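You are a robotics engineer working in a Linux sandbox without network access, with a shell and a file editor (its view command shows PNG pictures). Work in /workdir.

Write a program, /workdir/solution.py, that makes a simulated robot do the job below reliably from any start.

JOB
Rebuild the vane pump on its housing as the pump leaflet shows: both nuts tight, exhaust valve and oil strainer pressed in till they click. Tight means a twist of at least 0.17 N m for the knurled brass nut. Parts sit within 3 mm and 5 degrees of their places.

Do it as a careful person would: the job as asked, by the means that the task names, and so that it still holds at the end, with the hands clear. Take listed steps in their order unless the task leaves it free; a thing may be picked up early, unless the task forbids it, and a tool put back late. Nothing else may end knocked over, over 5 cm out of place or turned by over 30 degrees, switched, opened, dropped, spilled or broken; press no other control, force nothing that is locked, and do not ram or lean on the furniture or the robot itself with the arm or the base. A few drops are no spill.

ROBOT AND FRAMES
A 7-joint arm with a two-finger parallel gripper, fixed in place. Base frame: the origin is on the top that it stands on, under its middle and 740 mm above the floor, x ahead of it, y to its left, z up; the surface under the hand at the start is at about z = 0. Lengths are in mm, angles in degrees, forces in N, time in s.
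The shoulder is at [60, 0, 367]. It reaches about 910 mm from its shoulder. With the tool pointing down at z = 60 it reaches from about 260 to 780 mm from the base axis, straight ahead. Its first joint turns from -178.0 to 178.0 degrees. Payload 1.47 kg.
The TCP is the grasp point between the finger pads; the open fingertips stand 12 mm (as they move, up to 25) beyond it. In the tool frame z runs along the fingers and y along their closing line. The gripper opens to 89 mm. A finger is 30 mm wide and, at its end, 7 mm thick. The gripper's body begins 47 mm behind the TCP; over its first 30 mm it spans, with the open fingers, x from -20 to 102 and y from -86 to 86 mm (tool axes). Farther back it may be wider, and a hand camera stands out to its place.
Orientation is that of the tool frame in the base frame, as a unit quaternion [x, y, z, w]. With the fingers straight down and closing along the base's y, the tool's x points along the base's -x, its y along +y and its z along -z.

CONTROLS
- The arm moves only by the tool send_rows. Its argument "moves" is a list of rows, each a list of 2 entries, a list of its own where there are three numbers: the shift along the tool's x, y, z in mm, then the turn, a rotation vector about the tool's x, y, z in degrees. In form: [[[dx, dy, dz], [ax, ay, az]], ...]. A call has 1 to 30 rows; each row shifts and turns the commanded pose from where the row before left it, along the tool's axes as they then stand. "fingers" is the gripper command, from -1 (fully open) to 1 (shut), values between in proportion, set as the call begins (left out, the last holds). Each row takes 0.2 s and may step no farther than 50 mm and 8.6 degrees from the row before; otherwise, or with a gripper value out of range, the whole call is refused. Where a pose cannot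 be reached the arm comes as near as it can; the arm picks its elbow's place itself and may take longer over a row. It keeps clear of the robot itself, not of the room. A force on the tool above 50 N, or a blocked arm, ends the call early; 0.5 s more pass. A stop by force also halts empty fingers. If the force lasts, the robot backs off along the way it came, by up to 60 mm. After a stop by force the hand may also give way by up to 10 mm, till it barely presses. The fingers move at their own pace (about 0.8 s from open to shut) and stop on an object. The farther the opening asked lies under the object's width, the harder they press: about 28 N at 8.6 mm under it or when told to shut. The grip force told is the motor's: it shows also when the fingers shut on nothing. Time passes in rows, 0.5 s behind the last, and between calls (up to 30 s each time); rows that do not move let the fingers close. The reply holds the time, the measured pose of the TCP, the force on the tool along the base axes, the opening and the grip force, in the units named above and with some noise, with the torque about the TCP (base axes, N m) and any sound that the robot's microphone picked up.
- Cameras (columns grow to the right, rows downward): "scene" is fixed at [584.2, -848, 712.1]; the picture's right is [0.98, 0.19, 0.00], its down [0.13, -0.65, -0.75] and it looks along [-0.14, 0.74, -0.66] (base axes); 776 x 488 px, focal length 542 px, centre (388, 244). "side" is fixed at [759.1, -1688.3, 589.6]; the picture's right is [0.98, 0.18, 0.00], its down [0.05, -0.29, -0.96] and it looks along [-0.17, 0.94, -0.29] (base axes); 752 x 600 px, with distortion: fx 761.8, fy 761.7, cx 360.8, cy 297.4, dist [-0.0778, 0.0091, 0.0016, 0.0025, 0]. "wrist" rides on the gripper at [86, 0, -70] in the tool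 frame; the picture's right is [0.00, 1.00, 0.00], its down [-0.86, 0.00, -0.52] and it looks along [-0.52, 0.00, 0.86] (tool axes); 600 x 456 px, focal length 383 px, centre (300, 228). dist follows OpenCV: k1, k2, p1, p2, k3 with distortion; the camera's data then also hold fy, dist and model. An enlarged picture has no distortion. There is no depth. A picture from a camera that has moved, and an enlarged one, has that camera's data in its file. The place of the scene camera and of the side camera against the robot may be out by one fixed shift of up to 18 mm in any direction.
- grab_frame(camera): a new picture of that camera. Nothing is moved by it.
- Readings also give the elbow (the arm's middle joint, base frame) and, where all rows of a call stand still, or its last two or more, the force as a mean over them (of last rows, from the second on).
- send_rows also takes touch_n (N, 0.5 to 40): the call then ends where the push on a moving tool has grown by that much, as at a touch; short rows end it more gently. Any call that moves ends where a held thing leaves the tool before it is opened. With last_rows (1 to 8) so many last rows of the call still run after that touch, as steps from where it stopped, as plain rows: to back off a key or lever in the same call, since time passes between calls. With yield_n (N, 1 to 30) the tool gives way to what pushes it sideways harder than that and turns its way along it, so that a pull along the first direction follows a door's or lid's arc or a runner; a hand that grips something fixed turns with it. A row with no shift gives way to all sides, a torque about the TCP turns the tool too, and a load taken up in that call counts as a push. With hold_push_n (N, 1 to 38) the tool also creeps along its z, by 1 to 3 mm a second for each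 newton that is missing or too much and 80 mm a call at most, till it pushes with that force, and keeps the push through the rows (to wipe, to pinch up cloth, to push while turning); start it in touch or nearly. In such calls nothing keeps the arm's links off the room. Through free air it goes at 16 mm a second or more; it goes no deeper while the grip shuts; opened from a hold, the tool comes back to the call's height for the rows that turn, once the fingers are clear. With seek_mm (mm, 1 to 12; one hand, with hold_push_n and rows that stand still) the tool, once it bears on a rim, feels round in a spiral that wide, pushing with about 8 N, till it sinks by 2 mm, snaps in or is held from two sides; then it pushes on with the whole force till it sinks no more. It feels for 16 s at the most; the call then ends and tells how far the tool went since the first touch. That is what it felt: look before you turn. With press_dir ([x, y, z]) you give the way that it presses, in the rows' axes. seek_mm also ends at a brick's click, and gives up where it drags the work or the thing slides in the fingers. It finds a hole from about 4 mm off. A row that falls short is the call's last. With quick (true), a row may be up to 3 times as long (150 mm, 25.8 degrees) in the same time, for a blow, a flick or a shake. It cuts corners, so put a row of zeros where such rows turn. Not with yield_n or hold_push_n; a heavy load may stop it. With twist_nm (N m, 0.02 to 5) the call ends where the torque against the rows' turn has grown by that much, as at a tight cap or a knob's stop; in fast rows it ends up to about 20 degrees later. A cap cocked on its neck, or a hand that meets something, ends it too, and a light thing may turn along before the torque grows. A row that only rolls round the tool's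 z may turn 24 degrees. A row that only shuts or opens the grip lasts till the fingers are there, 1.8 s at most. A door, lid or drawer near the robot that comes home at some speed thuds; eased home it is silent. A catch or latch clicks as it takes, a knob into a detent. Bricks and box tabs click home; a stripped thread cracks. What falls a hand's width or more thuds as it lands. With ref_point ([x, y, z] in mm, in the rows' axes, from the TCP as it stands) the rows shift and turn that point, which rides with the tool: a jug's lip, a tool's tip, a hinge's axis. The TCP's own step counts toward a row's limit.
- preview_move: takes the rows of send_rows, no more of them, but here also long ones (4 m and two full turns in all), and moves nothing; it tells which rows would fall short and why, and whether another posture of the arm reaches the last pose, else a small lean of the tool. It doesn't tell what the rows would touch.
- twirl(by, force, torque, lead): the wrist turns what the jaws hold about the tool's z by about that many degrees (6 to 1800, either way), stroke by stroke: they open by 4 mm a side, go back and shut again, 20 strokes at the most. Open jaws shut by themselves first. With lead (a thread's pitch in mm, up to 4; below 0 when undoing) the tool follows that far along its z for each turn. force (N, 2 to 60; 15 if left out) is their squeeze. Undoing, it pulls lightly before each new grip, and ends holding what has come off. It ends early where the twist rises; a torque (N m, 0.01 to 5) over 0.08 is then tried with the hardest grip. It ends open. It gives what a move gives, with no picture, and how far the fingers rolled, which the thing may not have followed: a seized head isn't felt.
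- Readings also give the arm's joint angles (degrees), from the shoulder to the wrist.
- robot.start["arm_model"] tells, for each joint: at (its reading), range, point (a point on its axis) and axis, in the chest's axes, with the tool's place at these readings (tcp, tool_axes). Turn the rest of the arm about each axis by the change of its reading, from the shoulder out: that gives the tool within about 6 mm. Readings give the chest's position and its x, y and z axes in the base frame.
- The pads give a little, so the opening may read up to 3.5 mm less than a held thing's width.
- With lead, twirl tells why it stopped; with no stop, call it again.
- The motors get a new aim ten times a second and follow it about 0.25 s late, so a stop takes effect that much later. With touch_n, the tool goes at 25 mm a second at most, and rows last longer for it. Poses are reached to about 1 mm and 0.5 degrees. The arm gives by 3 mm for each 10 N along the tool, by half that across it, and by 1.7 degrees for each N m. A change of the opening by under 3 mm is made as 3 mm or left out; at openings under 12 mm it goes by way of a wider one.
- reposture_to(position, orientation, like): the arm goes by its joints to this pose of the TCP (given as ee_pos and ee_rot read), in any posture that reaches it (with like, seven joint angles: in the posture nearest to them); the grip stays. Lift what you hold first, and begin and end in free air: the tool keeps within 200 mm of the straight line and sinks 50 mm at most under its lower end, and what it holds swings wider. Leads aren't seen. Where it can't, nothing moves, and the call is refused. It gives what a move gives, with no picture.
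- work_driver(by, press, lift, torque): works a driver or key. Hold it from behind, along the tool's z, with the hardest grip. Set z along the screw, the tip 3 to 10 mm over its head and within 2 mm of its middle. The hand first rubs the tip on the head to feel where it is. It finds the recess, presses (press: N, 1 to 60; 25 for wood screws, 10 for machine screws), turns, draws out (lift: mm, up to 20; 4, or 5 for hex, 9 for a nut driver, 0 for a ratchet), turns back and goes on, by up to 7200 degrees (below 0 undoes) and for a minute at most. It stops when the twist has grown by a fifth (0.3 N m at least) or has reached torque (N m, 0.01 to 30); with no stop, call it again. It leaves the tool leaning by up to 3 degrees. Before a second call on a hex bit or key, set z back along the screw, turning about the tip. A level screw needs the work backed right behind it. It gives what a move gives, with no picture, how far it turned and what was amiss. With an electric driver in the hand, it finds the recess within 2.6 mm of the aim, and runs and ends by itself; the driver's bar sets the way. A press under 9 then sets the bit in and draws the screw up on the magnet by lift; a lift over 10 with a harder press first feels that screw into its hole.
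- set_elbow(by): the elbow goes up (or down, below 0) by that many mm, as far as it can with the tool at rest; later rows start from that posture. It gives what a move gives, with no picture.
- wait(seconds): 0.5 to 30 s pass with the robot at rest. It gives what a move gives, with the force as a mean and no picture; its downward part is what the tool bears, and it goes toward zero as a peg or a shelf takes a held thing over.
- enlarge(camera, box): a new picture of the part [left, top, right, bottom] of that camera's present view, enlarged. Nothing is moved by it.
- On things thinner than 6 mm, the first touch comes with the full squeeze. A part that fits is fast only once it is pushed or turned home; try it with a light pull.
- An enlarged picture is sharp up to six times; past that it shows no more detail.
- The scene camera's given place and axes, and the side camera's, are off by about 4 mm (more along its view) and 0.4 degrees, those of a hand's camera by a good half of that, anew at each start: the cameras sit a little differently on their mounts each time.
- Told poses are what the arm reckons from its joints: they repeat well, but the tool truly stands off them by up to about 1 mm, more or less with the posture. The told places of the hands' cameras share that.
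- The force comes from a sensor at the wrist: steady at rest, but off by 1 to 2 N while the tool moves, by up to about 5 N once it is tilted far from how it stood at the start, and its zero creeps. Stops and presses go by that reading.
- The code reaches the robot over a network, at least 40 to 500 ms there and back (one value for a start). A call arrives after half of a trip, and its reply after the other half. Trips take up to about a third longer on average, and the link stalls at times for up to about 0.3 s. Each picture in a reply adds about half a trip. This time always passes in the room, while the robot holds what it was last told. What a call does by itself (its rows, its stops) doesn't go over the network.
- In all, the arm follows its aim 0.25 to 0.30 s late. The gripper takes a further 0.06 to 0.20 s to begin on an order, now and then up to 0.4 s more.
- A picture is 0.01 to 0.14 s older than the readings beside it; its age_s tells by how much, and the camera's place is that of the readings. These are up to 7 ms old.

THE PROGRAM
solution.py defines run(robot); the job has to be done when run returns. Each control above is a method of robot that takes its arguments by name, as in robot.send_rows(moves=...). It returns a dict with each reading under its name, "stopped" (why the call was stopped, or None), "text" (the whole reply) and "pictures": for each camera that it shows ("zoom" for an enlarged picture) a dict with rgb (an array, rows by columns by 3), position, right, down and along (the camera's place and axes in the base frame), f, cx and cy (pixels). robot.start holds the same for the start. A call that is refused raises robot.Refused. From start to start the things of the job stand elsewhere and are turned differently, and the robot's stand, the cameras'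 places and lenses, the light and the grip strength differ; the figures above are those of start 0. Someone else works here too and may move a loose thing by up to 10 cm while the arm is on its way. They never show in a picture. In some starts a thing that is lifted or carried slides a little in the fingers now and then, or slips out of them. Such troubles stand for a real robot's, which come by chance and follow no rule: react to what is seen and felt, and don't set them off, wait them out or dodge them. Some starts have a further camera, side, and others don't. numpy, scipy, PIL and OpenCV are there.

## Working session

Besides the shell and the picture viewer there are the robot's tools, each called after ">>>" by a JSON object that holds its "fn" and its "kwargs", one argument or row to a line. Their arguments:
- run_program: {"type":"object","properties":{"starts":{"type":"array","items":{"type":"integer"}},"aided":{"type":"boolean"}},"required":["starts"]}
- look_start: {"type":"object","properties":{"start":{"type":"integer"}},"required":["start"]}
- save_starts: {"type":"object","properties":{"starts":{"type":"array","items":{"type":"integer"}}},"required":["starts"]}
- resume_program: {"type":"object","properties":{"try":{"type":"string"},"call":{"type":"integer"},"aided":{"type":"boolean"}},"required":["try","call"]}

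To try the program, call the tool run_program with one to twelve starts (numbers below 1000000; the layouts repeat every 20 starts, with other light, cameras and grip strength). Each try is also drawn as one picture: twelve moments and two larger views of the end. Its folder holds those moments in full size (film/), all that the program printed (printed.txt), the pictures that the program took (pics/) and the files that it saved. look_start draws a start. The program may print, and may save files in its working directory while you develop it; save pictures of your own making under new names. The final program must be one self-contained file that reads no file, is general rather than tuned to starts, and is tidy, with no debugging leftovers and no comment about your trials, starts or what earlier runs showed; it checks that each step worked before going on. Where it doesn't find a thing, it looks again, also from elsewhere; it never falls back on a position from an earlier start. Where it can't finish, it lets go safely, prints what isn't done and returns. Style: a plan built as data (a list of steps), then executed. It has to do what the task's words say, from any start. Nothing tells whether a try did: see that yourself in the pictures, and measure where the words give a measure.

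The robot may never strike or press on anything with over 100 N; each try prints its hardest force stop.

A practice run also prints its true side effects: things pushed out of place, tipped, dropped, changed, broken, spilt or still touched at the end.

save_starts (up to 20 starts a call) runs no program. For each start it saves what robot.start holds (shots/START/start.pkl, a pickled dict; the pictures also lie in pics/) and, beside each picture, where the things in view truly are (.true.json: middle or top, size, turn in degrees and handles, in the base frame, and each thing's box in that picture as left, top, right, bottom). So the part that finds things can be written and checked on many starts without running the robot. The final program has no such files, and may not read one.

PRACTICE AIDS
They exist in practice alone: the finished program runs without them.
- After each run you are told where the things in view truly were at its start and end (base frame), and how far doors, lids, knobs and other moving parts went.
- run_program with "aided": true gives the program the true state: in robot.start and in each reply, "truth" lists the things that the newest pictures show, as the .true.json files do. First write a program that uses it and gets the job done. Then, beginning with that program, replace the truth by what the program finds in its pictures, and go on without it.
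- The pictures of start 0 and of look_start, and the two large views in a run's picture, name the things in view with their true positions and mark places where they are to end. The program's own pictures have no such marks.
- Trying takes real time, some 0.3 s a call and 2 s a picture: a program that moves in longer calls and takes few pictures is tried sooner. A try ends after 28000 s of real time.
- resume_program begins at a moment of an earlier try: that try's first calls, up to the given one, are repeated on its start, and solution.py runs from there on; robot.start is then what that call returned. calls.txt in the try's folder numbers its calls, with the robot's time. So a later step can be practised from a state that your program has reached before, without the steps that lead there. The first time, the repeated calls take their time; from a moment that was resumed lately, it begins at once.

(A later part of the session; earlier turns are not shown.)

>>> {"fn": "run_program", "kwargs": {
  "starts": [129,130,136,139,140,141,142,143,144,145,146,147]
}}

```text
start 129: the program ran to its end; ended at 1417 s after 532 calls; force stops 0; side effects: none; picture: runs/039_start129/film.png
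truly, at the start (base frame, mm): orange shaft seal middle [518.0, -245.0, 23.0], turned -43.0 degrees; tall slotted rotor middle [277.0, 128.0, 13.0], turned -137.0 degrees; tall stator ring middle [226.0, -38.0, 13.0], turned -36.0 degrees; tall brown vane middle [547.0, -193.0, 25.0], turned 47.0 degrees; tall brown vane middle [576.0, -220.0, 25.0], turned 47.0 degrees; short slotted rotor middle [370.0, 242.0, 8.0], turned 95.0 degrees; short stator ring middle [449.0, 59.0, 8.0], turned 0.0 degrees; short green vane middle [497.0, -40.0, 8.0], turned -48.0 degrees; short green vane middle [763.0, -129.0, 8.0], turned 177.0 degrees; flat middle plate middle [731.0, -226.0, 15.0], turned -56.0 degrees; black end cover middle [621.0, -82.0, 11.0], turned -38.0 degrees; small steel washer middle [570.0, -293.0, 21.0], turned -43.0 degrees; small steel washer middle [614.0, -334.0, 21.0], turned -43.0 degrees; knurled brass nut middle [303.0, -132.0, 8.0], turned -23.0 degrees; knurled brass nut middle [567.0, 24.0, 8.0], turned 126.0 degrees; red exhaust valve middle [388.0, -295.0, 8.0], turned -26.0 degrees
truly, at the end (base frame, mm): orange shaft seal middle [432.0, -78.0, 31.0], turned -39.0 degrees; tall slotted rotor middle [431.0, -78.0, 47.0], turned 134.0 degrees; tall stator ring middle [435.0, -75.0, 47.0], turned -45.0 degrees; tall brown vane middle [417.0, -63.0, 47.0], turned -46.0 degrees; tall brown vane middle [446.0, -93.0, 47.0], turned -45.0 degrees; short slotted rotor middle [431.0, -78.0, 74.0], turned -46.0 degrees; short stator ring middle [434.0, -75.0, 74.0], turned -45.0 degrees; short green vane middle [446.0, -93.0, 74.0], turned 135.0 degrees; short green vane middle [417.0, -63.0, 74.0], turned 135.0 degrees; flat middle plate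 middle [434.0, -75.0, 63.0], turned -45.0 degrees; black end cover middle [434.0, -75.0, 93.0], turned -45.0 degrees; small steel washer middle [386.0, -53.0, 91.0], turned -42.0 degrees; small steel washer middle [457.0, -123.0, 91.0], turned -39.0 degrees; knurled brass nut middle [457.0, -123.0, 99.0], turned -26.0 degrees; knurled brass nut middle [386.0, -52.0, 99.0], turned -155.0 degrees; red exhaust valve middle [433.0, -46.0, 95.0], turned -81.0 degrees
Trying again: the brown vane lies otherwise than it seemed.
Trying again: the arm stopped short (stopped in row 8: the held thing left the tool; the commanded pose is now the measured one).
Trying again: the short ring lies otherwise than it seemed.
The pump is rebuilt.

start 130: the program ran to its end; ended at 1374 s after 586 calls; force stops 0; side effects: none; picture: runs/039_start130/film.png
truly, at the start (base frame, mm): orange shaft seal middle [490.0, -222.0, 23.0], turned -46.0 degrees; tall slotted rotor middle [299.0, 16.0, 13.0], turned 12.0 degrees; tall stator ring middle [329.0, -252.0, 13.0], turned 9.0 degrees; tall brown vane middle [521.0, -171.0, 25.0], turned 44.0 degrees; tall brown vane middle [549.0, -200.0, 25.0], turned 44.0 degrees; short slotted rotor middle [287.0, 259.0, 8.0], turned 56.0 degrees; short stator ring middle [363.0, 126.0, 8.0], turned -40.0 degrees; short green vane middle [450.0, 81.0, 8.0], turned 34.0 degrees; short green vane middle [743.0, -342.0, 8.0], turned 135.0 degrees; flat middle plate middle [765.0, -259.0, 15.0], turned -29.0 degrees; black end cover middle [637.0, -116.0, 11.0], turned -44.0 degrees; small steel washer middle [538.0, -273.0, 21.0], turned -46.0 degrees; small steel washer middle [580.0, -316.0, 21.0], turned -46.0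 degrees; knurled brass nut middle [525.0, -28.0, 8.0], turned 70.0 degrees; knurled brass nut middle [401.0, -166.0, 8.0], turned 51.0 degrees; red exhaust valve middle [470.0, -430.0, 8.0], turned -90.0 degrees
truly, at the end (base frame, mm): orange shaft seal middle [432.0, -78.0, 31.0], turned -36.0 degrees; tall slotted rotor middle [431.0, -78.0, 47.0], turned -45.0 degrees; tall stator ring middle [434.0, -75.0, 47.0], turned -45.0 degrees; tall brown vane middle [446.0, -93.0, 47.0], turned -44.0 degrees; tall brown vane middle [417.0, -63.0, 47.0], turned -44.0 degrees; short slotted rotor middle [431.0, -78.0, 74.0], turned -45.0 degrees; short stator ring middle [435.0, -75.0, 74.0], turned -45.0 degrees; short green vane middle [445.0, -92.0, 74.0], turned -45.0 degrees; short green vane middle [417.0, -64.0, 74.0], turned -45.0 degrees; flat middle plate middle [434.0, -76.0, 63.0], turned -45.0 degrees; black end cover middle [435.0, -75.0, 93.0], turned -45.0 degrees; small steel washer middle [386.0, -52.0, 91.0], turned -50.0 degrees; small steel washer middle [457.0, -123.0, 91.0], turned -46.0 degrees; knurled brass nut middle [386.0, -52.0, 99.0], turned 30.0 degrees; knurled brass nut middle [457.0, -123.0, 99.0], turned 154.0 degrees; red exhaust valve middle [434.0, -46.0, 95.0], turned 101.0 degrees
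The pump is rebuilt.

start 136: the program ran to its end; ended at 1387 s after 527 calls; force stops 0; side effects: none; picture: runs/039_start136/film.png
truly, at the start (base frame, mm): orange shaft seal middle [509.0, -233.0, 23.0], turned -44.0 degrees; tall slotted rotor middle [169.0, 107.0, 13.0], turned -124.0 degrees; tall stator ring middle [240.0, 7.0, 13.0], turned 141.0 degrees; tall brown vane middle [539.0, -181.0, 25.0], turned 46.0 degrees; tall brown vane middle [568.0, -209.0, 25.0], turned 46.0 degrees; short slotted rotor middle [346.0, 335.0, 8.0], turned 12.0 degrees; short stator ring middle [319.0, 122.0, 8.0], turned 128.0 degrees; short green vane middle [551.0, -43.0, 8.0], turned -47.0 degrees; short green vane middle [493.0, -327.0, 8.0], turned -75.0 degrees; flat middle plate middle [772.0, -225.0, 15.0], turned -49.0 degrees; black end cover middle [634.0, -115.0, 11.0], turned -37.0 degrees; small steel washer middle [560.0, -282.0, 21.0], turned -44.0 degrees; small steel washer middle [603.0, -323.0, 21.0], turned -44.0 degrees; knurled brass nut middle [350.0, 7.0, 8.0], turned 137.0 degrees; knurled brass nut middle [563.0, 6.0, 8.0], turned -147.0 degrees; red exhaust valve middle [304.0, -170.0, 9.0], turned -148.0 degrees
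truly, at the end (base frame, mm): orange shaft seal middle [432.0, -78.0, 31.0], turned -49.0 degrees; tall slotted rotor middle [432.0, -78.0, 47.0], turned -44.0 degrees; tall stator ring middle [434.0, -75.0, 47.0], turned -45.0 degrees; tall brown vane middle [446.0, -92.0, 47.0], turned -44.0 degrees; tall brown vane middle [418.0, -65.0, 47.0], turned -45.0 degrees; short slotted rotor middle [431.0, -78.0, 74.0], turned -46.0 degrees; short stator ring middle [434.0, -75.0, 74.0], turned -45.0 degrees; short green vane middle [418.0, -64.0, 74.0], turned -45.0 degrees; short green vane middle [444.0, -92.0, 74.0], turned -46.0 degrees; flat middle plate middle [434.0, -76.0, 63.0], turned -45.0 degrees; black end cover middle [434.0, -75.0, 93.0], turned -45.0 degrees; small steel washer middle [457.0, -123.0, 91.0], turned -46.0 degrees; small steel washer middle [386.0, -53.0, 91.0], turned -45.0 degrees; knurled brass nut middle [386.0, -52.0, 99.0], turned 3.0 degrees; knurled brass nut middle [457.0, -123.0, 99.0], turned -76.0 degrees; red exhaust valve middle [433.0, -46.0, 95.0], turned 100.0 degrees
Trying again: the seal does not go flush.
Trying again: the seal does not go flush.
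The pump is rebuilt.

start 139: the program ran to its end; ended at 1467 s after 623 calls; force stops 0; side effects: none; picture: runs/039_start139/film.png
truly, at the start (base frame, mm): orange shaft seal middle [185.0, -415.0, 23.0], turned -90.0 degrees; tall slotted rotor middle [104.0, -253.0, 13.0], turned 170.0 degrees; tall stator ring middle [202.0, -18.0, 13.0], turned 93.0 degrees; tall brown vane middle [242.0, -400.0, 25.0], turned 0.0 degrees; tall brown vane middle [243.0, -440.0, 25.0], turned 0.0 degrees; short slotted rotor middle [341.0, 91.0, 8.0], turned 110.0 degrees; short stator ring middle [361.0, -74.0, 8.0], turned 34.0 degrees; short green vane middle [287.0, -170.0, 8.0], turned -26.0 degrees; short green vane middle [147.0, -313.0, 8.0], turned -42.0 degrees; flat middle plate middle [375.0, -608.0, 15.0], turned -83.0 degrees; black end cover middle [351.0, -417.0, 11.0], turned -76.0 degrees; small steel washer middle [185.0, -485.0, 21.0], turned -90.0 degrees; small steel washer middle [185.0, -545.0, 21.0], turned -90.0 degrees; knurled brass nut middle [386.0, -304.0, 8.0], turned -177.0 degrees; knurled brass nut middle [171.0, -204.0, 8.0], turned -50.0 degrees; red exhaust valve middle [488.0, -488.0, 9.0], turned 73.0 degrees
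truly, at the end (base frame, mm): orange shaft seal middle [250.0, -260.0, 31.0], turned -79.0 degrees; tall slotted rotor middle [250.0, -259.0, 47.0], turned -90.0 degrees; tall stator ring middle [254.0, -260.0, 47.0], turned -90.0 degrees; tall brown vane middle [250.0, -240.0, 47.0], turned -89.0 degrees; tall brown vane middle [250.0, -279.0, 47.0], turned -90.0 degrees; short slotted rotor middle [250.0, -260.0, 74.0], turned 90.0 degrees; short stator ring middle [254.0, -260.0, 74.0], turned -90.0 degrees; short green vane middle [250.0, -241.0, 74.0], turned -90.0 degrees; flat middle plate middle [254.0, -260.0, 63.0], turned -90.0 degrees; black end cover middle [255.0, -260.0, 93.0], turned -90.0 degrees; small steel washer middle [236.0, -310.0, 91.0], turned -116.0 degrees; small steel washer middle [236.0, -210.0, 91.0], turned -74.0 degrees; knurled brass nut middle [236.0, -210.0, 99.0], turned 173.0 degrees; knurled brass nut middle [236.0, -310.0, 99.0], turned -9.0 degrees; red exhaust valve middle [275.0, -239.0, 95.0], turned 74.0 degrees; white oil strainer middle [275.0, -281.0, 99.0], turned -45.0 degrees
Trying again: the tall rotor is not where it was seen.
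The pump is rebuilt.

start 140: the program ran to its end; ended at 1520 s after 626 calls; force stops 0; side effects: none; picture: runs/039_start140/film.png
truly, at the start (base frame, mm): orange shaft seal middle [443.0, -197.0, 23.0], turned -50.0 degrees; tall slotted rotor middle [300.0, 172.0, 13.0], turned -122.0 degrees; tall stator ring middle [220.0, 25.0, 13.0], turned 148.0 degrees; tall brown vane middle [478.0, -148.0, 25.0], turned 40.0 degrees; tall brown vane middle [504.0, -179.0, 25.0], turned 40.0 degrees; short slotted rotor middle [330.0, 316.0, 8.0], turned 71.0 degrees; short stator ring middle [370.0, 63.0, 8.0], turned -129.0 degrees; short green vane middle [491.0, -58.0, 8.0], turned -149.0 degrees; short green vane middle [384.0, -281.0, 8.0], turned 27.0 degrees; flat middle plate middle [712.0, -230.0, 15.0], turned -19.0 degrees; black end cover middle [576.0, -99.0, 11.0], turned -44.0 degrees; small steel washer middle [488.0, -251.0, 21.0], turned -50.0 degrees; small steel washer middle [526.0, -297.0, 21.0], turned -50.0 degrees; knurled brass nut middle [297.0, -210.0, 8.0], turned -155.0 degrees; knurled brass nut middle [259.0, -119.0, 8.0], turned 91.0 degrees; red exhaust valve middle [587.0, -446.0, 9.0], turned -155.0 degrees
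truly, at the end (base frame, mm): orange shaft seal middle [361.0, -78.0, 31.0], turned -33.0 degrees; tall slotted rotor middle [361.0, -78.0, 47.0], turned 134.0 degrees; tall stator ring middle [363.0, -75.0, 47.0], turned -45.0 degrees; tall brown vane middle [346.0, -63.0, 47.0], turned -45.0 degrees; tall brown vane middle [375.0, -93.0, 47.0], turned -45.0 degrees; short slotted rotor middle [360.0, -77.0, 74.0], turned -45.0 degrees; short stator ring middle [363.0, -74.0, 74.0], turned -45.0 degrees; short green vane middle [346.0, -64.0, 74.0], turned 135.0 degrees; short green vane middle [374.0, -91.0, 74.0], turned -45.0 degrees; flat middle plate middle [364.0, -75.0, 63.0], turned -45.0 degrees; black end cover middle [364.0, -75.0, 93.0], turned -45.0 degrees; small steel washer middle [316.0, -53.0, 91.0], turned -37.0 degrees; small steel washer middle [387.0, -123.0, 91.0], turned -30.0 degrees; knurled brass nut middle [386.0, -123.0, 99.0], turned 14.0 degrees; knurled brass nut middle [315.0, -52.0, 99.0], turned 83.0 degrees; red exhaust valve middle [363.0, -46.0, 95.0], turned -74.0 degrees
Trying again: the arm stopped short (stopped in row 8: the held thing left the tool; the commanded pose is now the measured one).
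Trying again: the arm stopped short (stopped in row 6: the held thing left the tool; the commanded pose is now the measured one).
The pump is rebuilt.

start 141: the program ran to its end; ended at 1271 s after 525 calls; force stops 0; side effects: none; picture: runs/039_start141/film.png
truly, at the start (base frame, mm): orange shaft seal middle [496.0, -218.0, 23.0], turned -49.0 degrees; tall slotted rotor middle [219.0, 7.0, 13.0], turned -55.0 degrees; tall stator ring middle [259.0, -169.0, 13.0], turned -60.0 degrees; tall brown vane middle [531.0, -168.0, 25.0], turned 41.0 degrees; tall brown vane middle [557.0, -199.0, 25.0], turned 41.0 degrees; short slotted rotor middle [156.0, 216.0, 8.0], turned 20.0 degrees; short stator ring middle [365.0, 153.0, 8.0], turned -69.0 degrees; short green vane middle [414.0, -135.0, 16.0], turned -130.0 degrees; short green vane middle [487.0, -322.0, 8.0], turned -111.0 degrees; flat middle plate middle [727.0, -216.0, 15.0], turned -62.0 degrees; black end cover middle [628.0, -90.0, 11.0], turned -48.0 degrees; small steel washer middle [542.0, -271.0, 21.0], turned -49.0 degrees; small steel washer middle [581.0, -316.0, 21.0], turned -49.0 degrees; knurled brass nut middle [508.0, -23.0, 8.0], turned 0.0 degrees; knurled brass nut middle [484.0, 88.0, 8.0], turned -176.0 degrees; red exhaust valve middle [444.0, -434.0, 9.0], turned -152.0 degrees
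truly, at the end (base frame, mm): orange shaft seal middle [432.0, -78.0, 31.0], turned -41.0 degrees; tall slotted rotor middle [431.0, -78.0, 47.0], turned -45.0 degrees; tall stator ring middle [434.0, -74.0, 47.0], turned -45.0 degrees; tall brown vane middle [416.0, -63.0, 47.0], turned -47.0 degrees; tall brown vane middle [445.0, -92.0, 47.0], turned -46.0 degrees; short slotted rotor middle [432.0, -77.0, 74.0], turned -45.0 degrees; short stator ring middle [435.0, -75.0, 74.0], turned -45.0 degrees; short green vane middle [417.0, -63.0, 74.0], turned 134.0 degrees; short green vane middle [446.0, -92.0, 74.0], turned -45.0 degrees; flat middle plate middle [434.0, -75.0, 63.0], turned -45.0 degrees; black end cover middle [434.0, -75.0, 93.0], turned -45.0 degrees; small steel washer middle [386.0, -52.0, 91.0], turned -42.0 degrees; small steel washer middle [457.0, -123.0, 91.0], turned -37.0 degrees; knurled brass nut middle [386.0, -52.0, 99.0], turned -61.0 degrees; knurled brass nut middle [457.0, -123.0, 99.0], turned 171.0 degrees; red exhaust valve middle [434.0, -46.0, 95.0], turned 119.0 degrees
The pump is rebuilt.

start 142: the program ran to its end; ended at 1437 s after 552 calls; force stops 0; side effects: none; picture: runs/039_start142/film.png
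truly, at the start (base frame, mm): orange shaft seal middle [570.0, 192.0, 23.0], turned -3.0 degrees; tall slotted rotor middle [323.0, 130.0, 13.0], turned 101.0 degrees; tall stator ring middle [258.0, 229.0, 13.0], turned -12.0 degrees; tall brown vane middle [558.0, 251.0, 25.0], turned 87.0 degrees; tall brown vane middle [598.0, 249.0, 25.0], turned 87.0 degrees; short slotted rotor middle [62.0, 382.0, 8.0], turned -87.0 degrees; short stator ring middle [235.0, 346.0, 8.0], turned 10.0 degrees; short green vane middle [837.0, 198.0, 8.0], turned 145.0 degrees; short green vane middle [480.0, 146.0, 8.0], turned -135.0 degrees; flat middle plate middle [719.0, 406.0, 15.0], turned -5.0 degrees; black end cover middle [572.0, 368.0, 11.0], turned 12.0 degrees; small steel washer middle [640.0, 189.0, 21.0], turned -3.0 degrees; small steel washer middle [700.0, 186.0, 21.0], turned -3.0 degrees; knurled brass nut middle [132.0, 245.0, 8.0], turned 172.0 degrees; knurled brass nut middle [123.0, 383.0, 8.0], turned 96.0 degrees; red exhaust valve middle [438.0, 71.0, 8.0], turned -98.0 degrees
truly, at the end (base frame, mm): orange shaft seal middle [411.0, 250.0, 31.0], turned 15.0 degrees; tall slotted rotor middle [410.0, 250.0, 47.0], turned 180.0 degrees; tall stator ring middle [410.0, 254.0, 47.0], turned 0.0 degrees; tall brown vane middle [429.0, 250.0, 47.0], turned 180.0 degrees; tall brown vane middle [389.0, 250.0, 47.0], turned 0.0 degrees; short slotted rotor middle [410.0, 250.0, 74.0], turned 180.0 degrees; short stator ring middle [410.0, 254.0, 74.0], turned 0.0 degrees; short green vane middle [430.0, 251.0, 74.0], turned -180.0 degrees; short green vane middle [391.0, 250.0, 74.0], turned 179.0 degrees; flat middle plate middle [410.0, 254.0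, 63.0], turned 0.0 degrees; black end cover middle [410.0, 254.0, 93.0], turned 0.0 degrees; small steel washer middle [460.0, 236.0, 91.0], turned 2.0 degrees; small steel washer middle [360.0, 236.0, 91.0], turned 21.0 degrees; knurled brass nut middle [460.0, 236.0, 99.0], turned 98.0 degrees; knurled brass nut middle [360.0, 236.0, 99.0], turned 48.0 degrees; red exhaust valve middle [389.0, 274.0, 95.0], turned -37.0 degrees
The pump is rebuilt.

start 143: the program ran to its end; ended at 2172 s after 759 calls; force stops 0; side effects: none; picture: runs/039_start143/film.png
truly, at the start (base frame, mm): orange shaft seal middle [489.0, -235.0, 23.0], turned -61.0 degrees; tall slotted rotor middle [181.0, 72.0, 13.0], turned 110.0 degrees; tall stator ring middle [267.0, -111.0, 13.0], turned -160.0 degrees; tall brown vane middle [532.0, -193.0, 25.0], turned 29.0 degrees; tall brown vane middle [552.0, -228.0, 25.0], turned 29.0 degrees; short slotted rotor middle [328.0, 274.0, 8.0], turned -40.0 degrees; short stator ring middle [390.0, 142.0, 8.0], turned -58.0 degrees; short green vane middle [360.0, -193.0, 8.0], turned -22.0 degrees; short green vane middle [530.0, 31.0, 8.0], turned -6.0 degrees; flat middle plate middle [731.0, -202.0, 15.0], turned -33.0 degrees; black end cover middle [627.0, -92.0, 11.0], turned -34.0 degrees; small steel washer middle [523.0, -296.0, 21.0], turned -61.0 degrees; small steel washer middle [553.0, -348.0, 21.0], turned -61.0 degrees; knurled brass nut middle [376.0, 24.0, 8.0], turned -48.0 degrees; knurled brass nut middle [475.0, 73.0, 8.0], turned -31.0 degrees; red exhaust valve middle [341.0, -3.0, 9.0], turned 103.0 degrees
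truly, at the end (base frame, mm): orange shaft seal middle [432.0, -78.0, 31.0], turned -54.0 degrees; tall slotted rotor middle [432.0, -78.0, 47.0], turned 135.0 degrees; tall stator ring middle [434.0, -75.0, 47.0], turned -45.0 degrees; tall brown vane middle [417.0, -63.0, 47.0], turned -45.0 degrees; tall brown vane middle [446.0, -92.0, 47.0], turned -45.0 degrees; short slotted rotor middle [431.0, -78.0, 74.0], turned -45.0 degrees; short stator ring middle [433.0, -75.0, 74.0], turned -45.0 degrees; short green vane middle [417.0, -64.0, 74.0], turned -45.0 degrees; short green vane middle [445.0, -92.0, 74.0], turned -45.0 degrees; flat middle plate middle [434.0, -75.0, 63.0], turned -45.0 degrees; black end cover middle [434.0, -75.0, 93.0], turned -45.0 degrees; small steel washer middle [386.0, -52.0, 91.0], turned -31.0 degrees; small steel washer middle [457.0, -123.0, 91.0], turned -33.0 degrees; knurled brass nut middle [386.0, -52.0, 99.0], turned -147.0 degrees; knurled brass nut middle [457.0, -123.0, 99.0], turned -64.0 degrees; red exhaust valve middle [434.0, -46.0, 95.0], turned -46.0 degrees
Trying again: the arm stopped short (stopped in row 7: the held thing left the tool; the commanded pose is now the measured one).
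Trying again: the fingers did not close on the short ring as they should.
Trying again: the fingers did not close on the oil strainer as they should.
The pump is rebuilt.

start 144: the program ran to its end; ended at 1748 s after 639 calls; force stops 0; side effects: none; picture: runs/039_start144/film.png
truly, at the start (base frame, mm): orange shaft seal middle [484.0, -302.0, 23.0], turned -53.0 degrees; tall slotted rotor middle [182.0, 154.0, 13.0], turned -146.0 degrees; tall stator ring middle [283.0, 276.0, 13.0], turned 138.0 degrees; tall brown vane middle [521.0, -255.0, 25.0], turned 37.0 degrees; tall brown vane middle [545.0, -287.0, 25.0], turned 37.0 degrees; short slotted rotor middle [252.0, -118.0, 8.0], turned 149.0 degrees; short stator ring middle [267.0, 43.0, 8.0], turned 51.0 degrees; short green vane middle [705.0, -134.0, 8.0], turned 45.0 degrees; short green vane middle [347.0, -141.0, 16.0], turned 106.0 degrees; flat middle plate middle [687.0, -268.0, 15.0], turned -52.0 degrees; black end cover middle [574.0, -129.0, 11.0], turned -53.0 degrees; small steel washer middle [526.0, -358.0, 21.0], turned -53.0 degrees; small steel washer middle [562.0, -406.0, 21.0], turned -53.0 degrees; knurled brass nut middle [159.0, -109.0, 8.0], turned 63.0 degrees; knurled brass nut middle [502.0, -61.0, 8.0], turned 153.0 degrees; red exhaust valve middle [774.0, -123.0, 8.0], turned -45.0 degrees
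truly, at the end (base frame, mm): orange shaft seal middle [396.0, -113.0, 31.0], turned -37.0 degrees; tall slotted rotor middle [396.0, -113.0, 47.0], turned 135.0 degrees; tall stator ring middle [399.0, -110.0, 47.0], turned -45.0 degrees; tall brown vane middle [381.0, -99.0, 47.0], turned -45.0 degrees; tall brown vane middle [409.0, -126.0, 47.0], turned -45.0 degrees; short slotted rotor middle [396.0, -113.0, 74.0], turned 135.0 degrees; short stator ring middle [398.0, -110.0, 74.0], turned -45.0 degrees; short green vane middle [382.0, -99.0, 74.0], turned -46.0 degrees; short green vane middle [410.0, -127.0, 74.0], turned -46.0 degrees; flat middle plate middle [399.0, -111.0, 63.0], turned -45.0 degrees; black end cover middle [398.0, -110.0, 93.0], turned -45.0 degrees; small steel washer middle [351.0, -87.0, 91.0], turned -31.0 degrees; small steel washer middle [421.0, -159.0, 91.0], turned -25.0 degrees; knurled brass nut middle [351.0, -88.0, 99.0], turned 31.0 degrees; knurled brass nut middle [421.0, -158.0, 99.0], turned 126.0 degrees; red exhaust valve middle [398.0, -81.0, 95.0], turned 78.0 degrees
Trying again: the green vane has left the fingers.
Trying again: the fingers did not close on the oil strainer as they should.
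The pump is rebuilt.

start 145: the program ran to its end; ended at 1621 s after 662 calls; force stops 0; side effects: none; picture: runs/039_start145/film.png
truly, at the start (base frame, mm): orange shaft seal middle [489.0, -218.0, 23.0], turned -48.0 degrees; tall slotted rotor middle [223.0, 220.0, 13.0], turned -134.0 degrees; tall stator ring middle [223.0, -2.0, 13.0], turned -157.0 degrees; tall brown vane middle [522.0, -168.0, 25.0], turned 42.0 degrees; tall brown vane middle [549.0, -198.0, 25.0], turned 42.0 degrees; short slotted rotor middle [299.0, -144.0, 8.0], turned -116.0 degrees; short stator ring middle [385.0, 70.0, 8.0], turned 38.0 degrees; short green vane middle [509.0, 25.0, 8.0], turned -69.0 degrees; short green vane middle [414.0, -9.0, 16.0], turned 114.0 degrees; flat middle plate middle [735.0, -220.0, 15.0], turned -45.0 degrees; black end cover middle [627.0, -127.0, 11.0], turned -49.0 degrees; small steel washer middle [537.0, -270.0, 21.0], turned -48.0 degrees; small steel washer middle [577.0, -314.0, 21.0], turned -48.0 degrees; knurled brass nut middle [440.0, -296.0, 8.0], turned -53.0 degrees; knurled brass nut middle [521.0, -33.0, 8.0], turned -62.0 degrees; red exhaust valve middle [845.0, -71.0, 8.0], turned -179.0 degrees
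truly, at the end (base frame, mm): orange shaft seal middle [432.0, -78.0, 31.0], turned -55.0 degrees; tall slotted rotor middle [431.0, -78.0, 47.0], turned 135.0 degrees; tall stator ring middle [434.0, -75.0, 47.0], turned -45.0 degrees; tall brown vane middle [416.0, -64.0, 47.0], turned -45.0 degrees; tall brown vane middle [445.0, -92.0, 47.0], turned -45.0 degrees; short slotted rotor middle [432.0, -77.0, 74.0], turned -45.0 degrees; short stator ring middle [434.0, -75.0, 74.0], turned -45.0 degrees; short green vane middle [417.0, -63.0, 74.0], turned -46.0 degrees; flat middle plate middle [434.0, -75.0, 63.0], turned -45.0 degrees; black end cover middle [434.0, -75.0, 93.0], turned -45.0 degrees; small steel washer middle [457.0, -123.0, 91.0], turned -35.0 degrees; small steel washer middle [386.0, -53.0, 91.0], turned -52.0 degrees; knurled brass nut middle [457.0, -123.0, 99.0], turned -35.0 degrees; knurled brass nut middle [386.0, -52.0, 99.0], turned -124.0 degrees; red exhaust valve middle [433.0, -46.0, 95.0], turned -151.0 degrees; white oil strainer middle [463.0, -75.0, 99.0], turned 3.0 degrees
Trying again: the short ring has left the fingers.
Trying again: the exhaust valve does not click.
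The pump is rebuilt.

start 146: the program ran to its end; ended at 1564 s after 606 calls; force stops 1, the hardest at 50 N; side effects: none; picture: runs/039_start146/film.png
truly, at the start (base frame, mm): orange shaft seal middle [442.0, 197.0, 23.0], turned 0.0 degrees; tall slotted rotor middle [58.0, 336.0, 13.0], turned -6.0 degrees; tall stator ring middle [183.0, 155.0, 13.0], turned -104.0 degrees; tall brown vane middle [428.0, 255.0, 25.0], turned 90.0 degrees; tall brown vane middle [468.0, 255.0, 25.0], turned 90.0 degrees; short slotted rotor middle [52.0, 253.0, 8.0], turned 134.0 degrees; short stator ring middle [173.0, 336.0, 8.0], turned 91.0 degrees; short green vane middle [315.0, 366.0, 8.0], turned -112.0 degrees; short green vane middle [336.0, 120.0, 8.0], turned 158.0 degrees; flat middle plate middle [636.0, 441.0, 15.0], turned -8.0 degrees; black end cover middle [482.0, 344.0, 11.0], turned 4.0 degrees; small steel washer middle [512.0, 197.0, 21.0], turned 0.0 degrees; small steel washer middle [572.0, 196.0, 21.0], turned 0.0 degrees; knurled brass nut middle [399.0, 100.0, 8.0], turned -58.0 degrees; knurled brass nut middle [383.0, 364.0, 8.0], turned 38.0 degrees; red exhaust valve middle [579.0, 130.0, 8.0], turned -73.0 degrees
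truly, at the end (base frame, mm): orange shaft seal middle [310.0, 250.0, 31.0], turned -31.0 degrees; tall slotted rotor middle [310.0, 250.0, 47.0], turned 0.0 degrees; tall stator ring middle [311.0, 253.0, 47.0], turned 0.0 degrees; tall brown vane middle [332.0, 251.0, 47.0], turned 180.0 degrees; tall brown vane middle [290.0, 250.0, 47.0], turned 0.0 degrees; short slotted rotor middle [310.0, 250.0, 74.0], turned 0.0 degrees; short stator ring middle [310.0, 254.0, 74.0], turned 0.0 degrees; short green vane middle [290.0, 251.0, 74.0], turned 180.0 degrees; short green vane middle [331.0, 250.0, 74.0], turned 0.0 degrees; flat middle plate middle [311.0, 254.0, 63.0], turned -1.0 degrees; black end cover middle [311.0, 253.0, 93.0], turned 0.0 degrees; small steel washer middle [360.0, 236.0, 91.0], turned 27.0 degrees; small steel washer middle [260.0, 236.0, 91.0], turned 17.0 degrees; knurled brass nut middle [360.0, 236.0, 99.0], turned 104.0 degrees; knurled brass nut middle [260.0, 236.0, 99.0], turned 18.0 degrees; red exhaust valve middle [290.0, 274.0, 95.0], turned 143.0 degrees
Trying again: there is no clear way for the arm.
Trying again: the green vane lies otherwise than it seemed.
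The pump is rebuilt.

start 147: the program ran to its end; ended at 1552 s after 668 calls; force stops 0; side effects: none; picture: runs/039_start147/film.png
truly, at the start (base frame, mm): orange shaft seal middle [141.0, -580.0, 23.0], turned -103.0 degrees; tall slotted rotor middle [45.0, -272.0, 13.0], turned 51.0 degrees; tall stator ring middle [240.0, -233.0, 13.0], turned 178.0 degrees; tall brown vane middle [201.0, -578.0, 25.0], turned -13.0 degrees; tall brown vane middle [192.0, -617.0, 25.0], turned -13.0 degrees; short slotted rotor middle [312.0, -110.0, 8.0], turned -83.0 degrees; short stator ring middle [468.0, -103.0, 8.0], turned -105.0 degrees; short green vane middle [321.0, -321.0, 8.0], turned 143.0 degrees; short green vane middle [334.0, -636.0, 8.0], turned 32.0 degrees; flat middle plate middle [320.0, -759.0, 15.0], turned -76.0 degrees; black end cover middle [308.0, -512.0, 11.0], turned 81.0 degrees; small steel washer middle [125.0, -648.0, 21.0], turned -103.0 degrees; small steel washer middle [111.0, -706.0, 21.0], turned -103.0 degrees; knurled brass nut middle [102.0, -364.0, 8.0], turned -121.0 degrees; knurled brass nut middle [84.0, -422.0, 8.0], turned -110.0 degrees; red exhaust valve middle [468.0, -697.0, 8.0], turned -110.0 degrees
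truly, at the end (base frame, mm): orange shaft seal middle [200.0, -410.0, 31.0], turned -123.0 degrees; tall slotted rotor middle [200.0, -410.0, 47.0], turned 91.0 degrees; tall stator ring middle [204.0, -410.0, 47.0], turned -90.0 degrees; tall brown vane middle [200.0, -389.0, 47.0], turned -90.0 degrees; tall brown vane middle [200.0, -430.0, 47.0], turned 92.0 degrees; short slotted rotor middle [201.0, -410.0, 74.0], turned -90.0 degrees; short stator ring middle [204.0, -410.0, 74.0], turned -90.0 degrees; short green vane middle [201.0, -390.0, 74.0], turned 90.0 degrees; short green vane middle [200.0, -430.0, 74.0], turned 90.0 degrees; flat middle plate middle [204.0, -410.0, 63.0], turned -90.0 degrees; black end cover middle [204.0, -410.0, 93.0], turned -90.0 degrees; small steel washer middle [186.0, -460.0, 91.0], turned -89.0 degrees; small steel washer middle [186.0, -360.0, 91.0], turned -94.0 degrees; knurled brass nut middle [186.0, -460.0, 99.0], turned -65.0 degrees; knurled brass nut middle [186.0, -360.0, 99.0], turned -91.0 degrees; red exhaust valve middle [224.0, -389.0, 95.0], turned -107.0 degrees
Trying again: the arm stopped short (stopped in row 8: the held thing left the tool; the commanded pose is now the measured one).
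Trying again: the hand cannot get at the brown vane.
Trying again: the fingers did not close on the oil strainer as they should.
The pump is rebuilt.
```

```bash
cd /workdir && cp /tmp/solution_037.py solution.py; grep -h " press \(26\|44\)" runs/039_start136/log.txt | cut -c1-120; echo; for d in runs/039_*; do echo -n "${d##*t} "; grep -h " press " $d/log.txt | awk '{printf "| %s %s ", $4,$5; if ($NF=="True"||$NF=="False") printf "%s",$NF}'; echo; done; grep -n "bear\|push\|press\|TROUBLE\|sight" runs/039_start145/log.txt | tail -42 | cut -c1-150
```

```text
[72 149s] press 26 35.37 [-5.8  2.1 24.2]
[76 156s] press 44.0 35.27 [-7.7  1.3 42.1]
[91 180s] press 26 35.35 [-5.   1.8 24.7]
[96 188s] press 44.0 35.25 [-6.5  1.2 42.2]
[110 211s] press 26 35.08 [-5.1  1.5 24.4]

129 | 26 35.24 | 44.0 35.14 | 115.56 [-9. True| 107.16 [-4.1 True
130 | 26 34.08 | 115.21 [-6.1 True| 107.0 [-7.6 True
136 | 26 35.37 | 44.0 35.27 | 26 35.35 | 44.0 35.25 | 26 35.08 | 115.74 [-7.9 True| 107.64 [-8.1 True
139 | 26 34.43 | 115.03 [-6.9 True| 106.82 [-5.3 True
140 | 26 33.97 | 114.61 [-7.5 True| 106.35 [-10. True
141 | 26 34.41 | 114.94 [-6. True| 107.04 [-9.7 True
142 | 26 34.81 | 115.13 [-7.6 True| 106.94 [-5.8 True
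143 | 26 33.89 | 114.53 [-5.8 True| 106.55 [-7.8 True
144 | 26 34.27 | 114.76 [-7.4 True| 107.22 [-7.1 True
145 | 26 34.3 | 114.63 [-7.8 True| 102.57 [ False| 106.65 [-8.2 True
146 | 26 34.03 | 115.01 [-5.6 True| 106.64 [-0.2 True
147 | 26 34.65 | 114.96 [-2.8 True| 106.38 [-3.5 True
434:[541 1392s]     bear [ 1.1  0.4 -0.2] [-2.37  0.26 -8.49] [-2.9  0.6 20.3] 11.5
435:[542 1393s]     bear [ 0.9  0.4 -0.3] [-3.27  0.13 -9.74] [-3.3  2.1 24.8] 11.5
436:[542 1393s] push 5.57 [-3.3  2.1 24.8] 11.5 False
437:[544 1406s]   > send_rows the tool went since the first touch: [3.2, -4.3, -2.4] | stopped in row 3: it sank and bears again, or is held from two 
438:[545 1408s]     bear [ 0.1  0.1 -0.8] [ 0.04  0.02 -2.5 ] [-1.8  0.2  7.4] 11.5
439:[546 1409s]     bear [ 0.1 -0.1 -1. ] [-0.23 -0.   -5.  ] [-3.   0.3 14. ] 11.5
440:[547 1411s]     bear [ 0.4 -0.6 -1.2] [-0.64  0.08 -7.5 ] [-5.6  0.4 20.1] 11.5
441:[548 1412s]     bear [ 0.4 -0.6 -1.3] [-1.51  0.43 -8.8 ] [-5.7 -0.6 23.2] 11.5
442:[549 1414s]     bear [ 0.3 -0.6 -1.4] [-2.4   0.66 -9.41] [-5.  -0.6 25.1] 11.5
443:[549 1414s] push 2.05 [-5.  -0.6 25.1] 11.5 False
446:[560 1433s]     bear [-0.2 -0.1 -1.3] [-0.47 -0.42 -2.69] [-0.1  0.4  2.8] 0.0
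447:[561 1434s]     bear [ 1.7  0.1 -1.8] [-0.39 -0.32 -5.19] [-0.2 -0.   6.8] 0.0
448:[562 1436s]     bear [ 2.7  0.  -2. ] [-1.26 -0.37 -7.69] [ 0.2 -0.1 13.1] 0.0
449:[563 1438s]     bear [ 3.   0.  -2.1] [ -2.59  -0.38 -10.19] [-0.5  0.4 18.2] 0.0
450:[564 1439s]     bear [ 2.9  0.  -2.2] [ -4.15  -0.33 -12.69] [ 0.2  0.2 22.4] 0.0
451:[565 1440s]     bear [ 3.1 -0.2 -2.4] [ -5.57  -0.31 -15.19] [ 1.2  0.1 28.8] 0.0
452:[566 1442s]     bear [ 3.2 -0.3 -2.5] [ -6.98  -0.2  -17.69] [ 0.3  0.2 34.2] 0.0
453:[567 1444s]     bear [ 3.  -0.4 -2.5] [ -8.54  -0.02 -19.84] [ 1.2  0.4 38.4] 0.0
454:[568 1445s]     bear [ 3.  -0.5 -2.6] [ -9.9    0.22 -21.08] [ 0.9  0.5 43.4] 0.0
455:[568 1445s] press 102.57 [ 0.9  0.5 43.4] False
456:[568 1445s] TROUBLE the exhaust valve does not click
458:[572 1449s] sight 0 [ 0.21 -0.12 -0.01  0.    0.   -0.  ] 0.2 0.0
460:[572 1449s] sight 4.6 [-0.18 -0.05  0.01  0.    0.    0.  ] 0.14 0.04
464:[576 1455s] sight 0 [ 0.93  0.01 -0.    0.    0.    0.  ] 0.13 0.04
466:[576 1455s] sight 4.6 [ 0.48 -0.05 -0.    0.    0.   -0.  ] 0.09 0.0
468:[579 1462s] sight 0 [ 0.24 -0.38  0.01  0.    0.    0.  ] 0.12 0.16
470:[579 1462s] sight 4.6 [ 0.01  0.7  -0.01  0.    0.   -0.  ] 0.11 0.29
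472:[579 1462s] sight 2 [-0.33  0.05  0.    0.    0.    0.  ] 0.14 0.25
474:[579 1462s] sight 4 [-0.08  0.92 -0.02  0.    0.    0.  ] 0.12 0.25
476:[579 1462s] sight 6 [-0.55 -0.19  0.01  0.    0.   -0.  ] 0.18 0.44
508:[642 1589s]     bear [-0.1 -0.3 -0.7] [-0.26 -0.03 -4.9 ] [-2.6  1.9 11.2] 11.5
509:[643 1591s]     bear [ 0.   0.  -1.7] [-0.52  0.35 -7.4 ] [-3.7  0.7 13.3] 11.5
510:[644 1592s]     bear [-0.1 -0.1 -2.8] [-0.96  0.44 -9.9 ] [-5.5  1.  18.4] 11.5
512:[645 1594s]     bear [-0.3  0.1 -5.6] [ -1.57   0.61 -11.57] [-2.6  0.6 14.6] 11.5
513:[645 1594s] push -0.34 [-2.6  0.6 14.6] 11.5 True
514:[654 1610s]     bear [0. 0. 0.] [-0.46 -0.36 -2.5 ] [-0.4  0.2  4. ] 0.0
515:[655 1611s]     bear [ 0.   0.  -0.1] [-0.51 -0.33 -5.  ] [-3.9  0.6 11.6] 0.0
516:[656 1613s]     bear [ 0.   0.  -0.1] [-0.97 -0.26 -7.5 ] [-6.3  1.  17.3] 0.0
517:[657 1614s]     bear [ 0.   0.  -0.1] [ -1.73  -0.14 -10.  ] [-7.8  1.2 23.4] 0.0
518:[658 1616s]     bear [-0.1  0.  -0.1] [ -2.67   0.   -12.5 ] [-8.2  1.4 27.8] 0.0
519:[658 1616s] press 106.65 [-8.2  1.4 27.8] True
521:[661 1619s] sight 0 [-0.09 -0.02  0.02  0.    0.   -0.  ] 0.83 1.0
```

```bash
cd /workdir; sed -n 420,436p runs/039_start145/log.txt | cut -c1-170; echo; for d in runs/039_*; do echo -n "${d##*t} "; awk '/===== exhaust/{f=1} f&&/ lower | remedy | push /{ if($3=="push") printf "| push %s %s ",$4,$NF; else if ($3=="remedy") printf "| %s %s ",$4,$5 }' $d/log.txt; echo; done; echo; for d in runs/039_*; do echo -n "${d##*t} "; awk '/===== tall rotor/{exit} / bear /{gsub(/[\[\]]/," "); printf "%s@%s ", $6,$12}' $d/log.txt | cut -c1-150; echo; done | grep .
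```

```text
[526 1363s]    -> [  6.4  36.5  -9.  135.8  13.3 -22.6   6.5] [-0.96 -0.01 -0.63]
[526 1363s] grasp exhaust valve 12 [ 0.    0.   18.92] pick 32.0 -19.4 place 10.3 -89.89
[527 1363s] hover [600.74 -78.72  10.3 ] [-0.18 -0.03 -0.01] 0.82
[530 1371s] gripped 11.2 23.7 [-0.1 -0.1 -0.1] err [ 0.01 -0.04  0.33]
[533 1378s] straighten [ 31.4   0.5 -42.7 145.6  17.2  37.4  64.4] 1.35
[534 1380s]    -> [ 31.4   0.5 -42.7 145.6  17.2  37.4  64.4] [0.41 0.52 0.26]
[535 1380s] held [0.33 0.   0.15] [-0.    0.01  0.  ] 0.58
[535 1380s]   slid? [-0.17  0.01  0.92] [-0.   -5.29  0.01] 0.84
[535 1380s] pump [ 0.19 -0.31  0.71] 0.04 0.78
[537 1386s]   lower [-0.12 -0.19  2.46] [-0.1 -0.4  0.7] True
[537 1386s]   down 1.26 [-0.13 -0.15  1.26] [-0.1 -0.4  0.7]
[538 1387s]     bear [0.3 0.1 0. ] [ 0.25  0.36 -2.5 ] [-2.2  0.1  6.3] 11.5
[539 1389s]     bear [ 1.3  0.2 -0.2] [-0.16  0.33 -5.  ] [-3.4  0.6 13.9] 11.5
[540 1390s]     bear [ 1.2  0.3 -0.2] [-1.22  0.3  -7.5 ] [-4.6  0.9 21.5] 11.5
[541 1392s]     bear [ 1.1  0.4 -0.2] [-2.37  0.26 -8.49] [-2.9  0.6 20.3] 11.5
[542 1393s]     bear [ 0.9  0.4 -0.3] [-3.27  0.13 -9.74] [-3.3  2.1 24.8] 11.5
[542 1393s] push 5.57 [-3.3  2.1 24.8] 11.5 False

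129 | work_in 6.15 | realign 6.15 | work_in 4.45 | push 2.15 False 
130 | work_in 5.29 | push -1.05 True 
136 | work_in 6.75 | realign 7.15 | work_in 5.13 | push 0.93 True 
139 | work_in 5.63 | push -0.66 True 
140 | work_in 5.81 | push 3.59 False | push -2.31 True 
141 | work_in 6.82 | realign 7.09 | work_in 5.5 | push -0.35 True 
142 | work_in 4.37 | push -1.63 True 
143 | work_in 5.93 | realign 6.2 | work_in 4.0 | push -0.4 True 
144 | work_in 6.19 | realign 6.66 | work_in 5.19 | push 0.01 True 
145 | push 5.57 False | push 2.05 False | work_in 5.27 | push -0.34 True 
146 | work_in 7.24 | realign 7.76 | work_in 6.03 | seek 7.29 | realign 7.88 | work_in 6.14 | seek 6.2 | realign 5.9 | push 3.23 False | push 2.19 False 
147 | work_in 6.07 | push -1.43 True 

129 -0.5@2.9 -1.6@6.9 -2.6@9.8 -2.6@17.9 -2.6@19.3 -2.6@24.5 -0.1@29.3 -0.1@36.4 -0.1@37.9 -0.1@42.4 
130 -0.3@4.7 -1.5@7.2 -2.4@11.1 -3.8@13.8 -4.3@18.2 -4.3@22.9 -4.3@22.2 -4.3@24.5 
136 -0.3@4.9 -0.5@9.9 -1.4@13.1 -1.9@17.8 -1.9@24.2 0.@28.9 0.@36.1 0.@38.2 -0.1@42.1 -0.1@5.7 -0.1@13.2 -0.1@18.6 -0.1@23.5 -0.1@22.9 -0.1@24.7 0.@28.8 0
139 -0.4@6.1 -1.5@9.2 -3.8@10.9 -4.1@16.1 -4.1@22.6 -4.1@25.8 
140 -0.5@4.8 -1.5@10.3 -2.@15.6 -2.@22.3 -2.@25.1 
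141 0.@4.5 -1.2@9.7 -2.3@13.3 -4.5@14.9 -4.5@21.4 -4.5@23.8 
142 -0.4@4.9 -1.1@8.7 -1.8@12.2 -1.8@18. -1.8@21.9 -1.8@23.4 -1.8@22.5 -1.8@24.7 
143 -0.3@4.5 -2.7@4.2 -4.2@8. -4.8@10.3 -5.6@13.7 -5.6@20.2 -5.7@22.2 -5.7@24.4 
144 -0.3@5.1 -1.2@9. -3.6@9.9 -4.3@14.5 -4.3@21. -4.3@23.4 -4.3@25.4 
145 -0.3@4.7 -0.8@10.3 -1.3@14.8 -2.3@18.6 -2.3@22.9 -2.3@24.8 
146 -1.7@1.4 -2.@7.2 -4.3@8. -4.3@16.3 -4.3@21.1 -4.3@23.9 
147 -0.2@4.3 -0.5@11.6 -0.8@15. -2.6@15.4 -3.2@17.9 -3.4@20.4 -3.5@23.2 -3.5@25.1 
```

```bash
cd /workdir && grep -n "  > " runs/039_start146/log.txt | grep -v "changed by as much\|twirl" | cut -c1-220; for s in 143 144 147; do grep -B4 "TROUBLE the fingers did not close on the oil" runs/039_start$s/log.txt | cut -c1-170; echo; done; grep -n -A6 "^STRAINER = \|^VALVE = " src/c_parts.py
```

```text
74:[64 150s]   > send_rows the tool went since the first touch: [-0.2, -0.6, 1.5]
176:[203 444s]   > send_rows the tool went since the first touch: [-0.3, 0.3, -22.0] | stopped in row 3: it sank and bears again, or is held from two sides; the commanded pose is now the measured one
403:[473 1299s]   > send_rows heard: snap
461:[552 1451s]   > send_rows the tool went since the first touch: [1.3, -1.1, 0.1] | stopped in row 3: it sank and bears again, or is held from two sides; the commanded pose is now the measured one
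473:[562 1478s]   > send_rows the tool went since the first touch: [1.9, -2.7, -0.7]
487:[574 1511s]   > send_rows the tool went since the first touch: [-2.3, 2.7, 1.5]
507:[603 1560s]   > send_rows heard: snap | stopped in row 4: the force on the tool passed its limit at 50 N (the readings are from after the stop); the commanded pose is now the measured one
[629 1897s]    -> [-28.6  79.4   5.2  39.5   6.9  39.2 -27.1] [-0.04  0.14 -0.34]
[629 1897s] grasp oil strainer 27.93 [-9.    0.   18.28] pick 24.0 -6.0 place 24.0 -46.0
[630 1897s] hover [ 786.7  -335.35    8.98] [-0.66  0.17  0.  ] 0.93
[633 1906s] gripped 18.1 0.0 [-0.2  0.3  0.4] err [-0.5   0.05  0.6 ]
[634 1908s] TROUBLE the fingers did not close on the oil strainer as they should

[484 1433s]    -> [-31.   72.4   6.2  51.8  13.3  37.1 134.5] [-0.2   0.01  0.  ]
[484 1433s] grasp oil strainer 27.89 [ 9.    0.   18.28] pick 24.0 -174.0 place 24.0 -14.0
[485 1433s] hover [ 763.06 -330.73    9.01] [-0.    0.51  0.01] 0.82
[488 1442s] gripped 17.8 0.3 [0.2 0.1 0.2] err [-0.23  0.24 -0.32]
[489 1443s] TROUBLE the fingers did not close on the oil strainer as they should

[467 1204s]    -> [-68.   75.    5.1  46.6  14.6  40.3 133.2] [-0.01  0.27 -0.2 ]
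[467 1204s] grasp oil strainer 28.27 [ 9.    0.   18.43] pick 24.0 150.0 place 24.0 -90.0
[468 1204s] hover [ 411.29 -696.51    8.98] [0.02 0.08 0.02] 0.93
[471 1211s] gripped 18.4 0.0 [ 0.3  0.4 -0.1] err [-0.56  0.02 -0.06]
[472 1213s] TROUBLE the fingers did not close on the oil strainer as they should

179:VALVE = Kind("exhaust valve",
180-             Shape(Lathe([(2.1, -7), (3.12, -5.8), (3.12, -0.01), (9.8, 0), (9.8, 2), (6, 5), (6, 15.4),
181-                          (5.55, 16.45), (4.5, 16.9)], [(2.1, -7), (9.8, 0), (9.8, 2), (6, 5), (5.55, 16.45)])),
182-             [Grip((0, 0, 12), 12, 2.5, 6, gap=6, offsets=(0, 4, -4, 7, -7, 10.5, -10.5)),
183-              Grip((0, 0, 1), 19.6, 2, 6, None, 4, ANYWHERE, fitting=False)],
184-             [(0.8, 3.0), (-0.4, 0.5)], (EZ, leaning(42.3), leaning(106), -EZ))
185:STRAINER = Kind("oil strainer",
186-                Shape(Lathe([(3.12, -7), (4.1, -5.8), (4.1, -0.01), (9, 0), (9, 3), (8.5, 3.01), (8.5, 23),
187-                             (9, 23.01), (9, 24.3), (8.3, 25)], [(3.12, -7), (9, 0), (9, 3), (9, 23), (8.5, 24.9)])),
188-                [Grip((0, 0, 18), 18, 3, 9, offsets=ANYWHERE), Grip((0, 0, 20.5), 18, 3, 9, offsets=ANYWHERE),
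189-                 Grip((0, 0, 12), 18, 3, 9, offsets=ANYWHERE, fitting=False)],
190-                [(0.1, 0.5), (-0.5, 0.35)], (EZ, EX, -EZ))
191-
```

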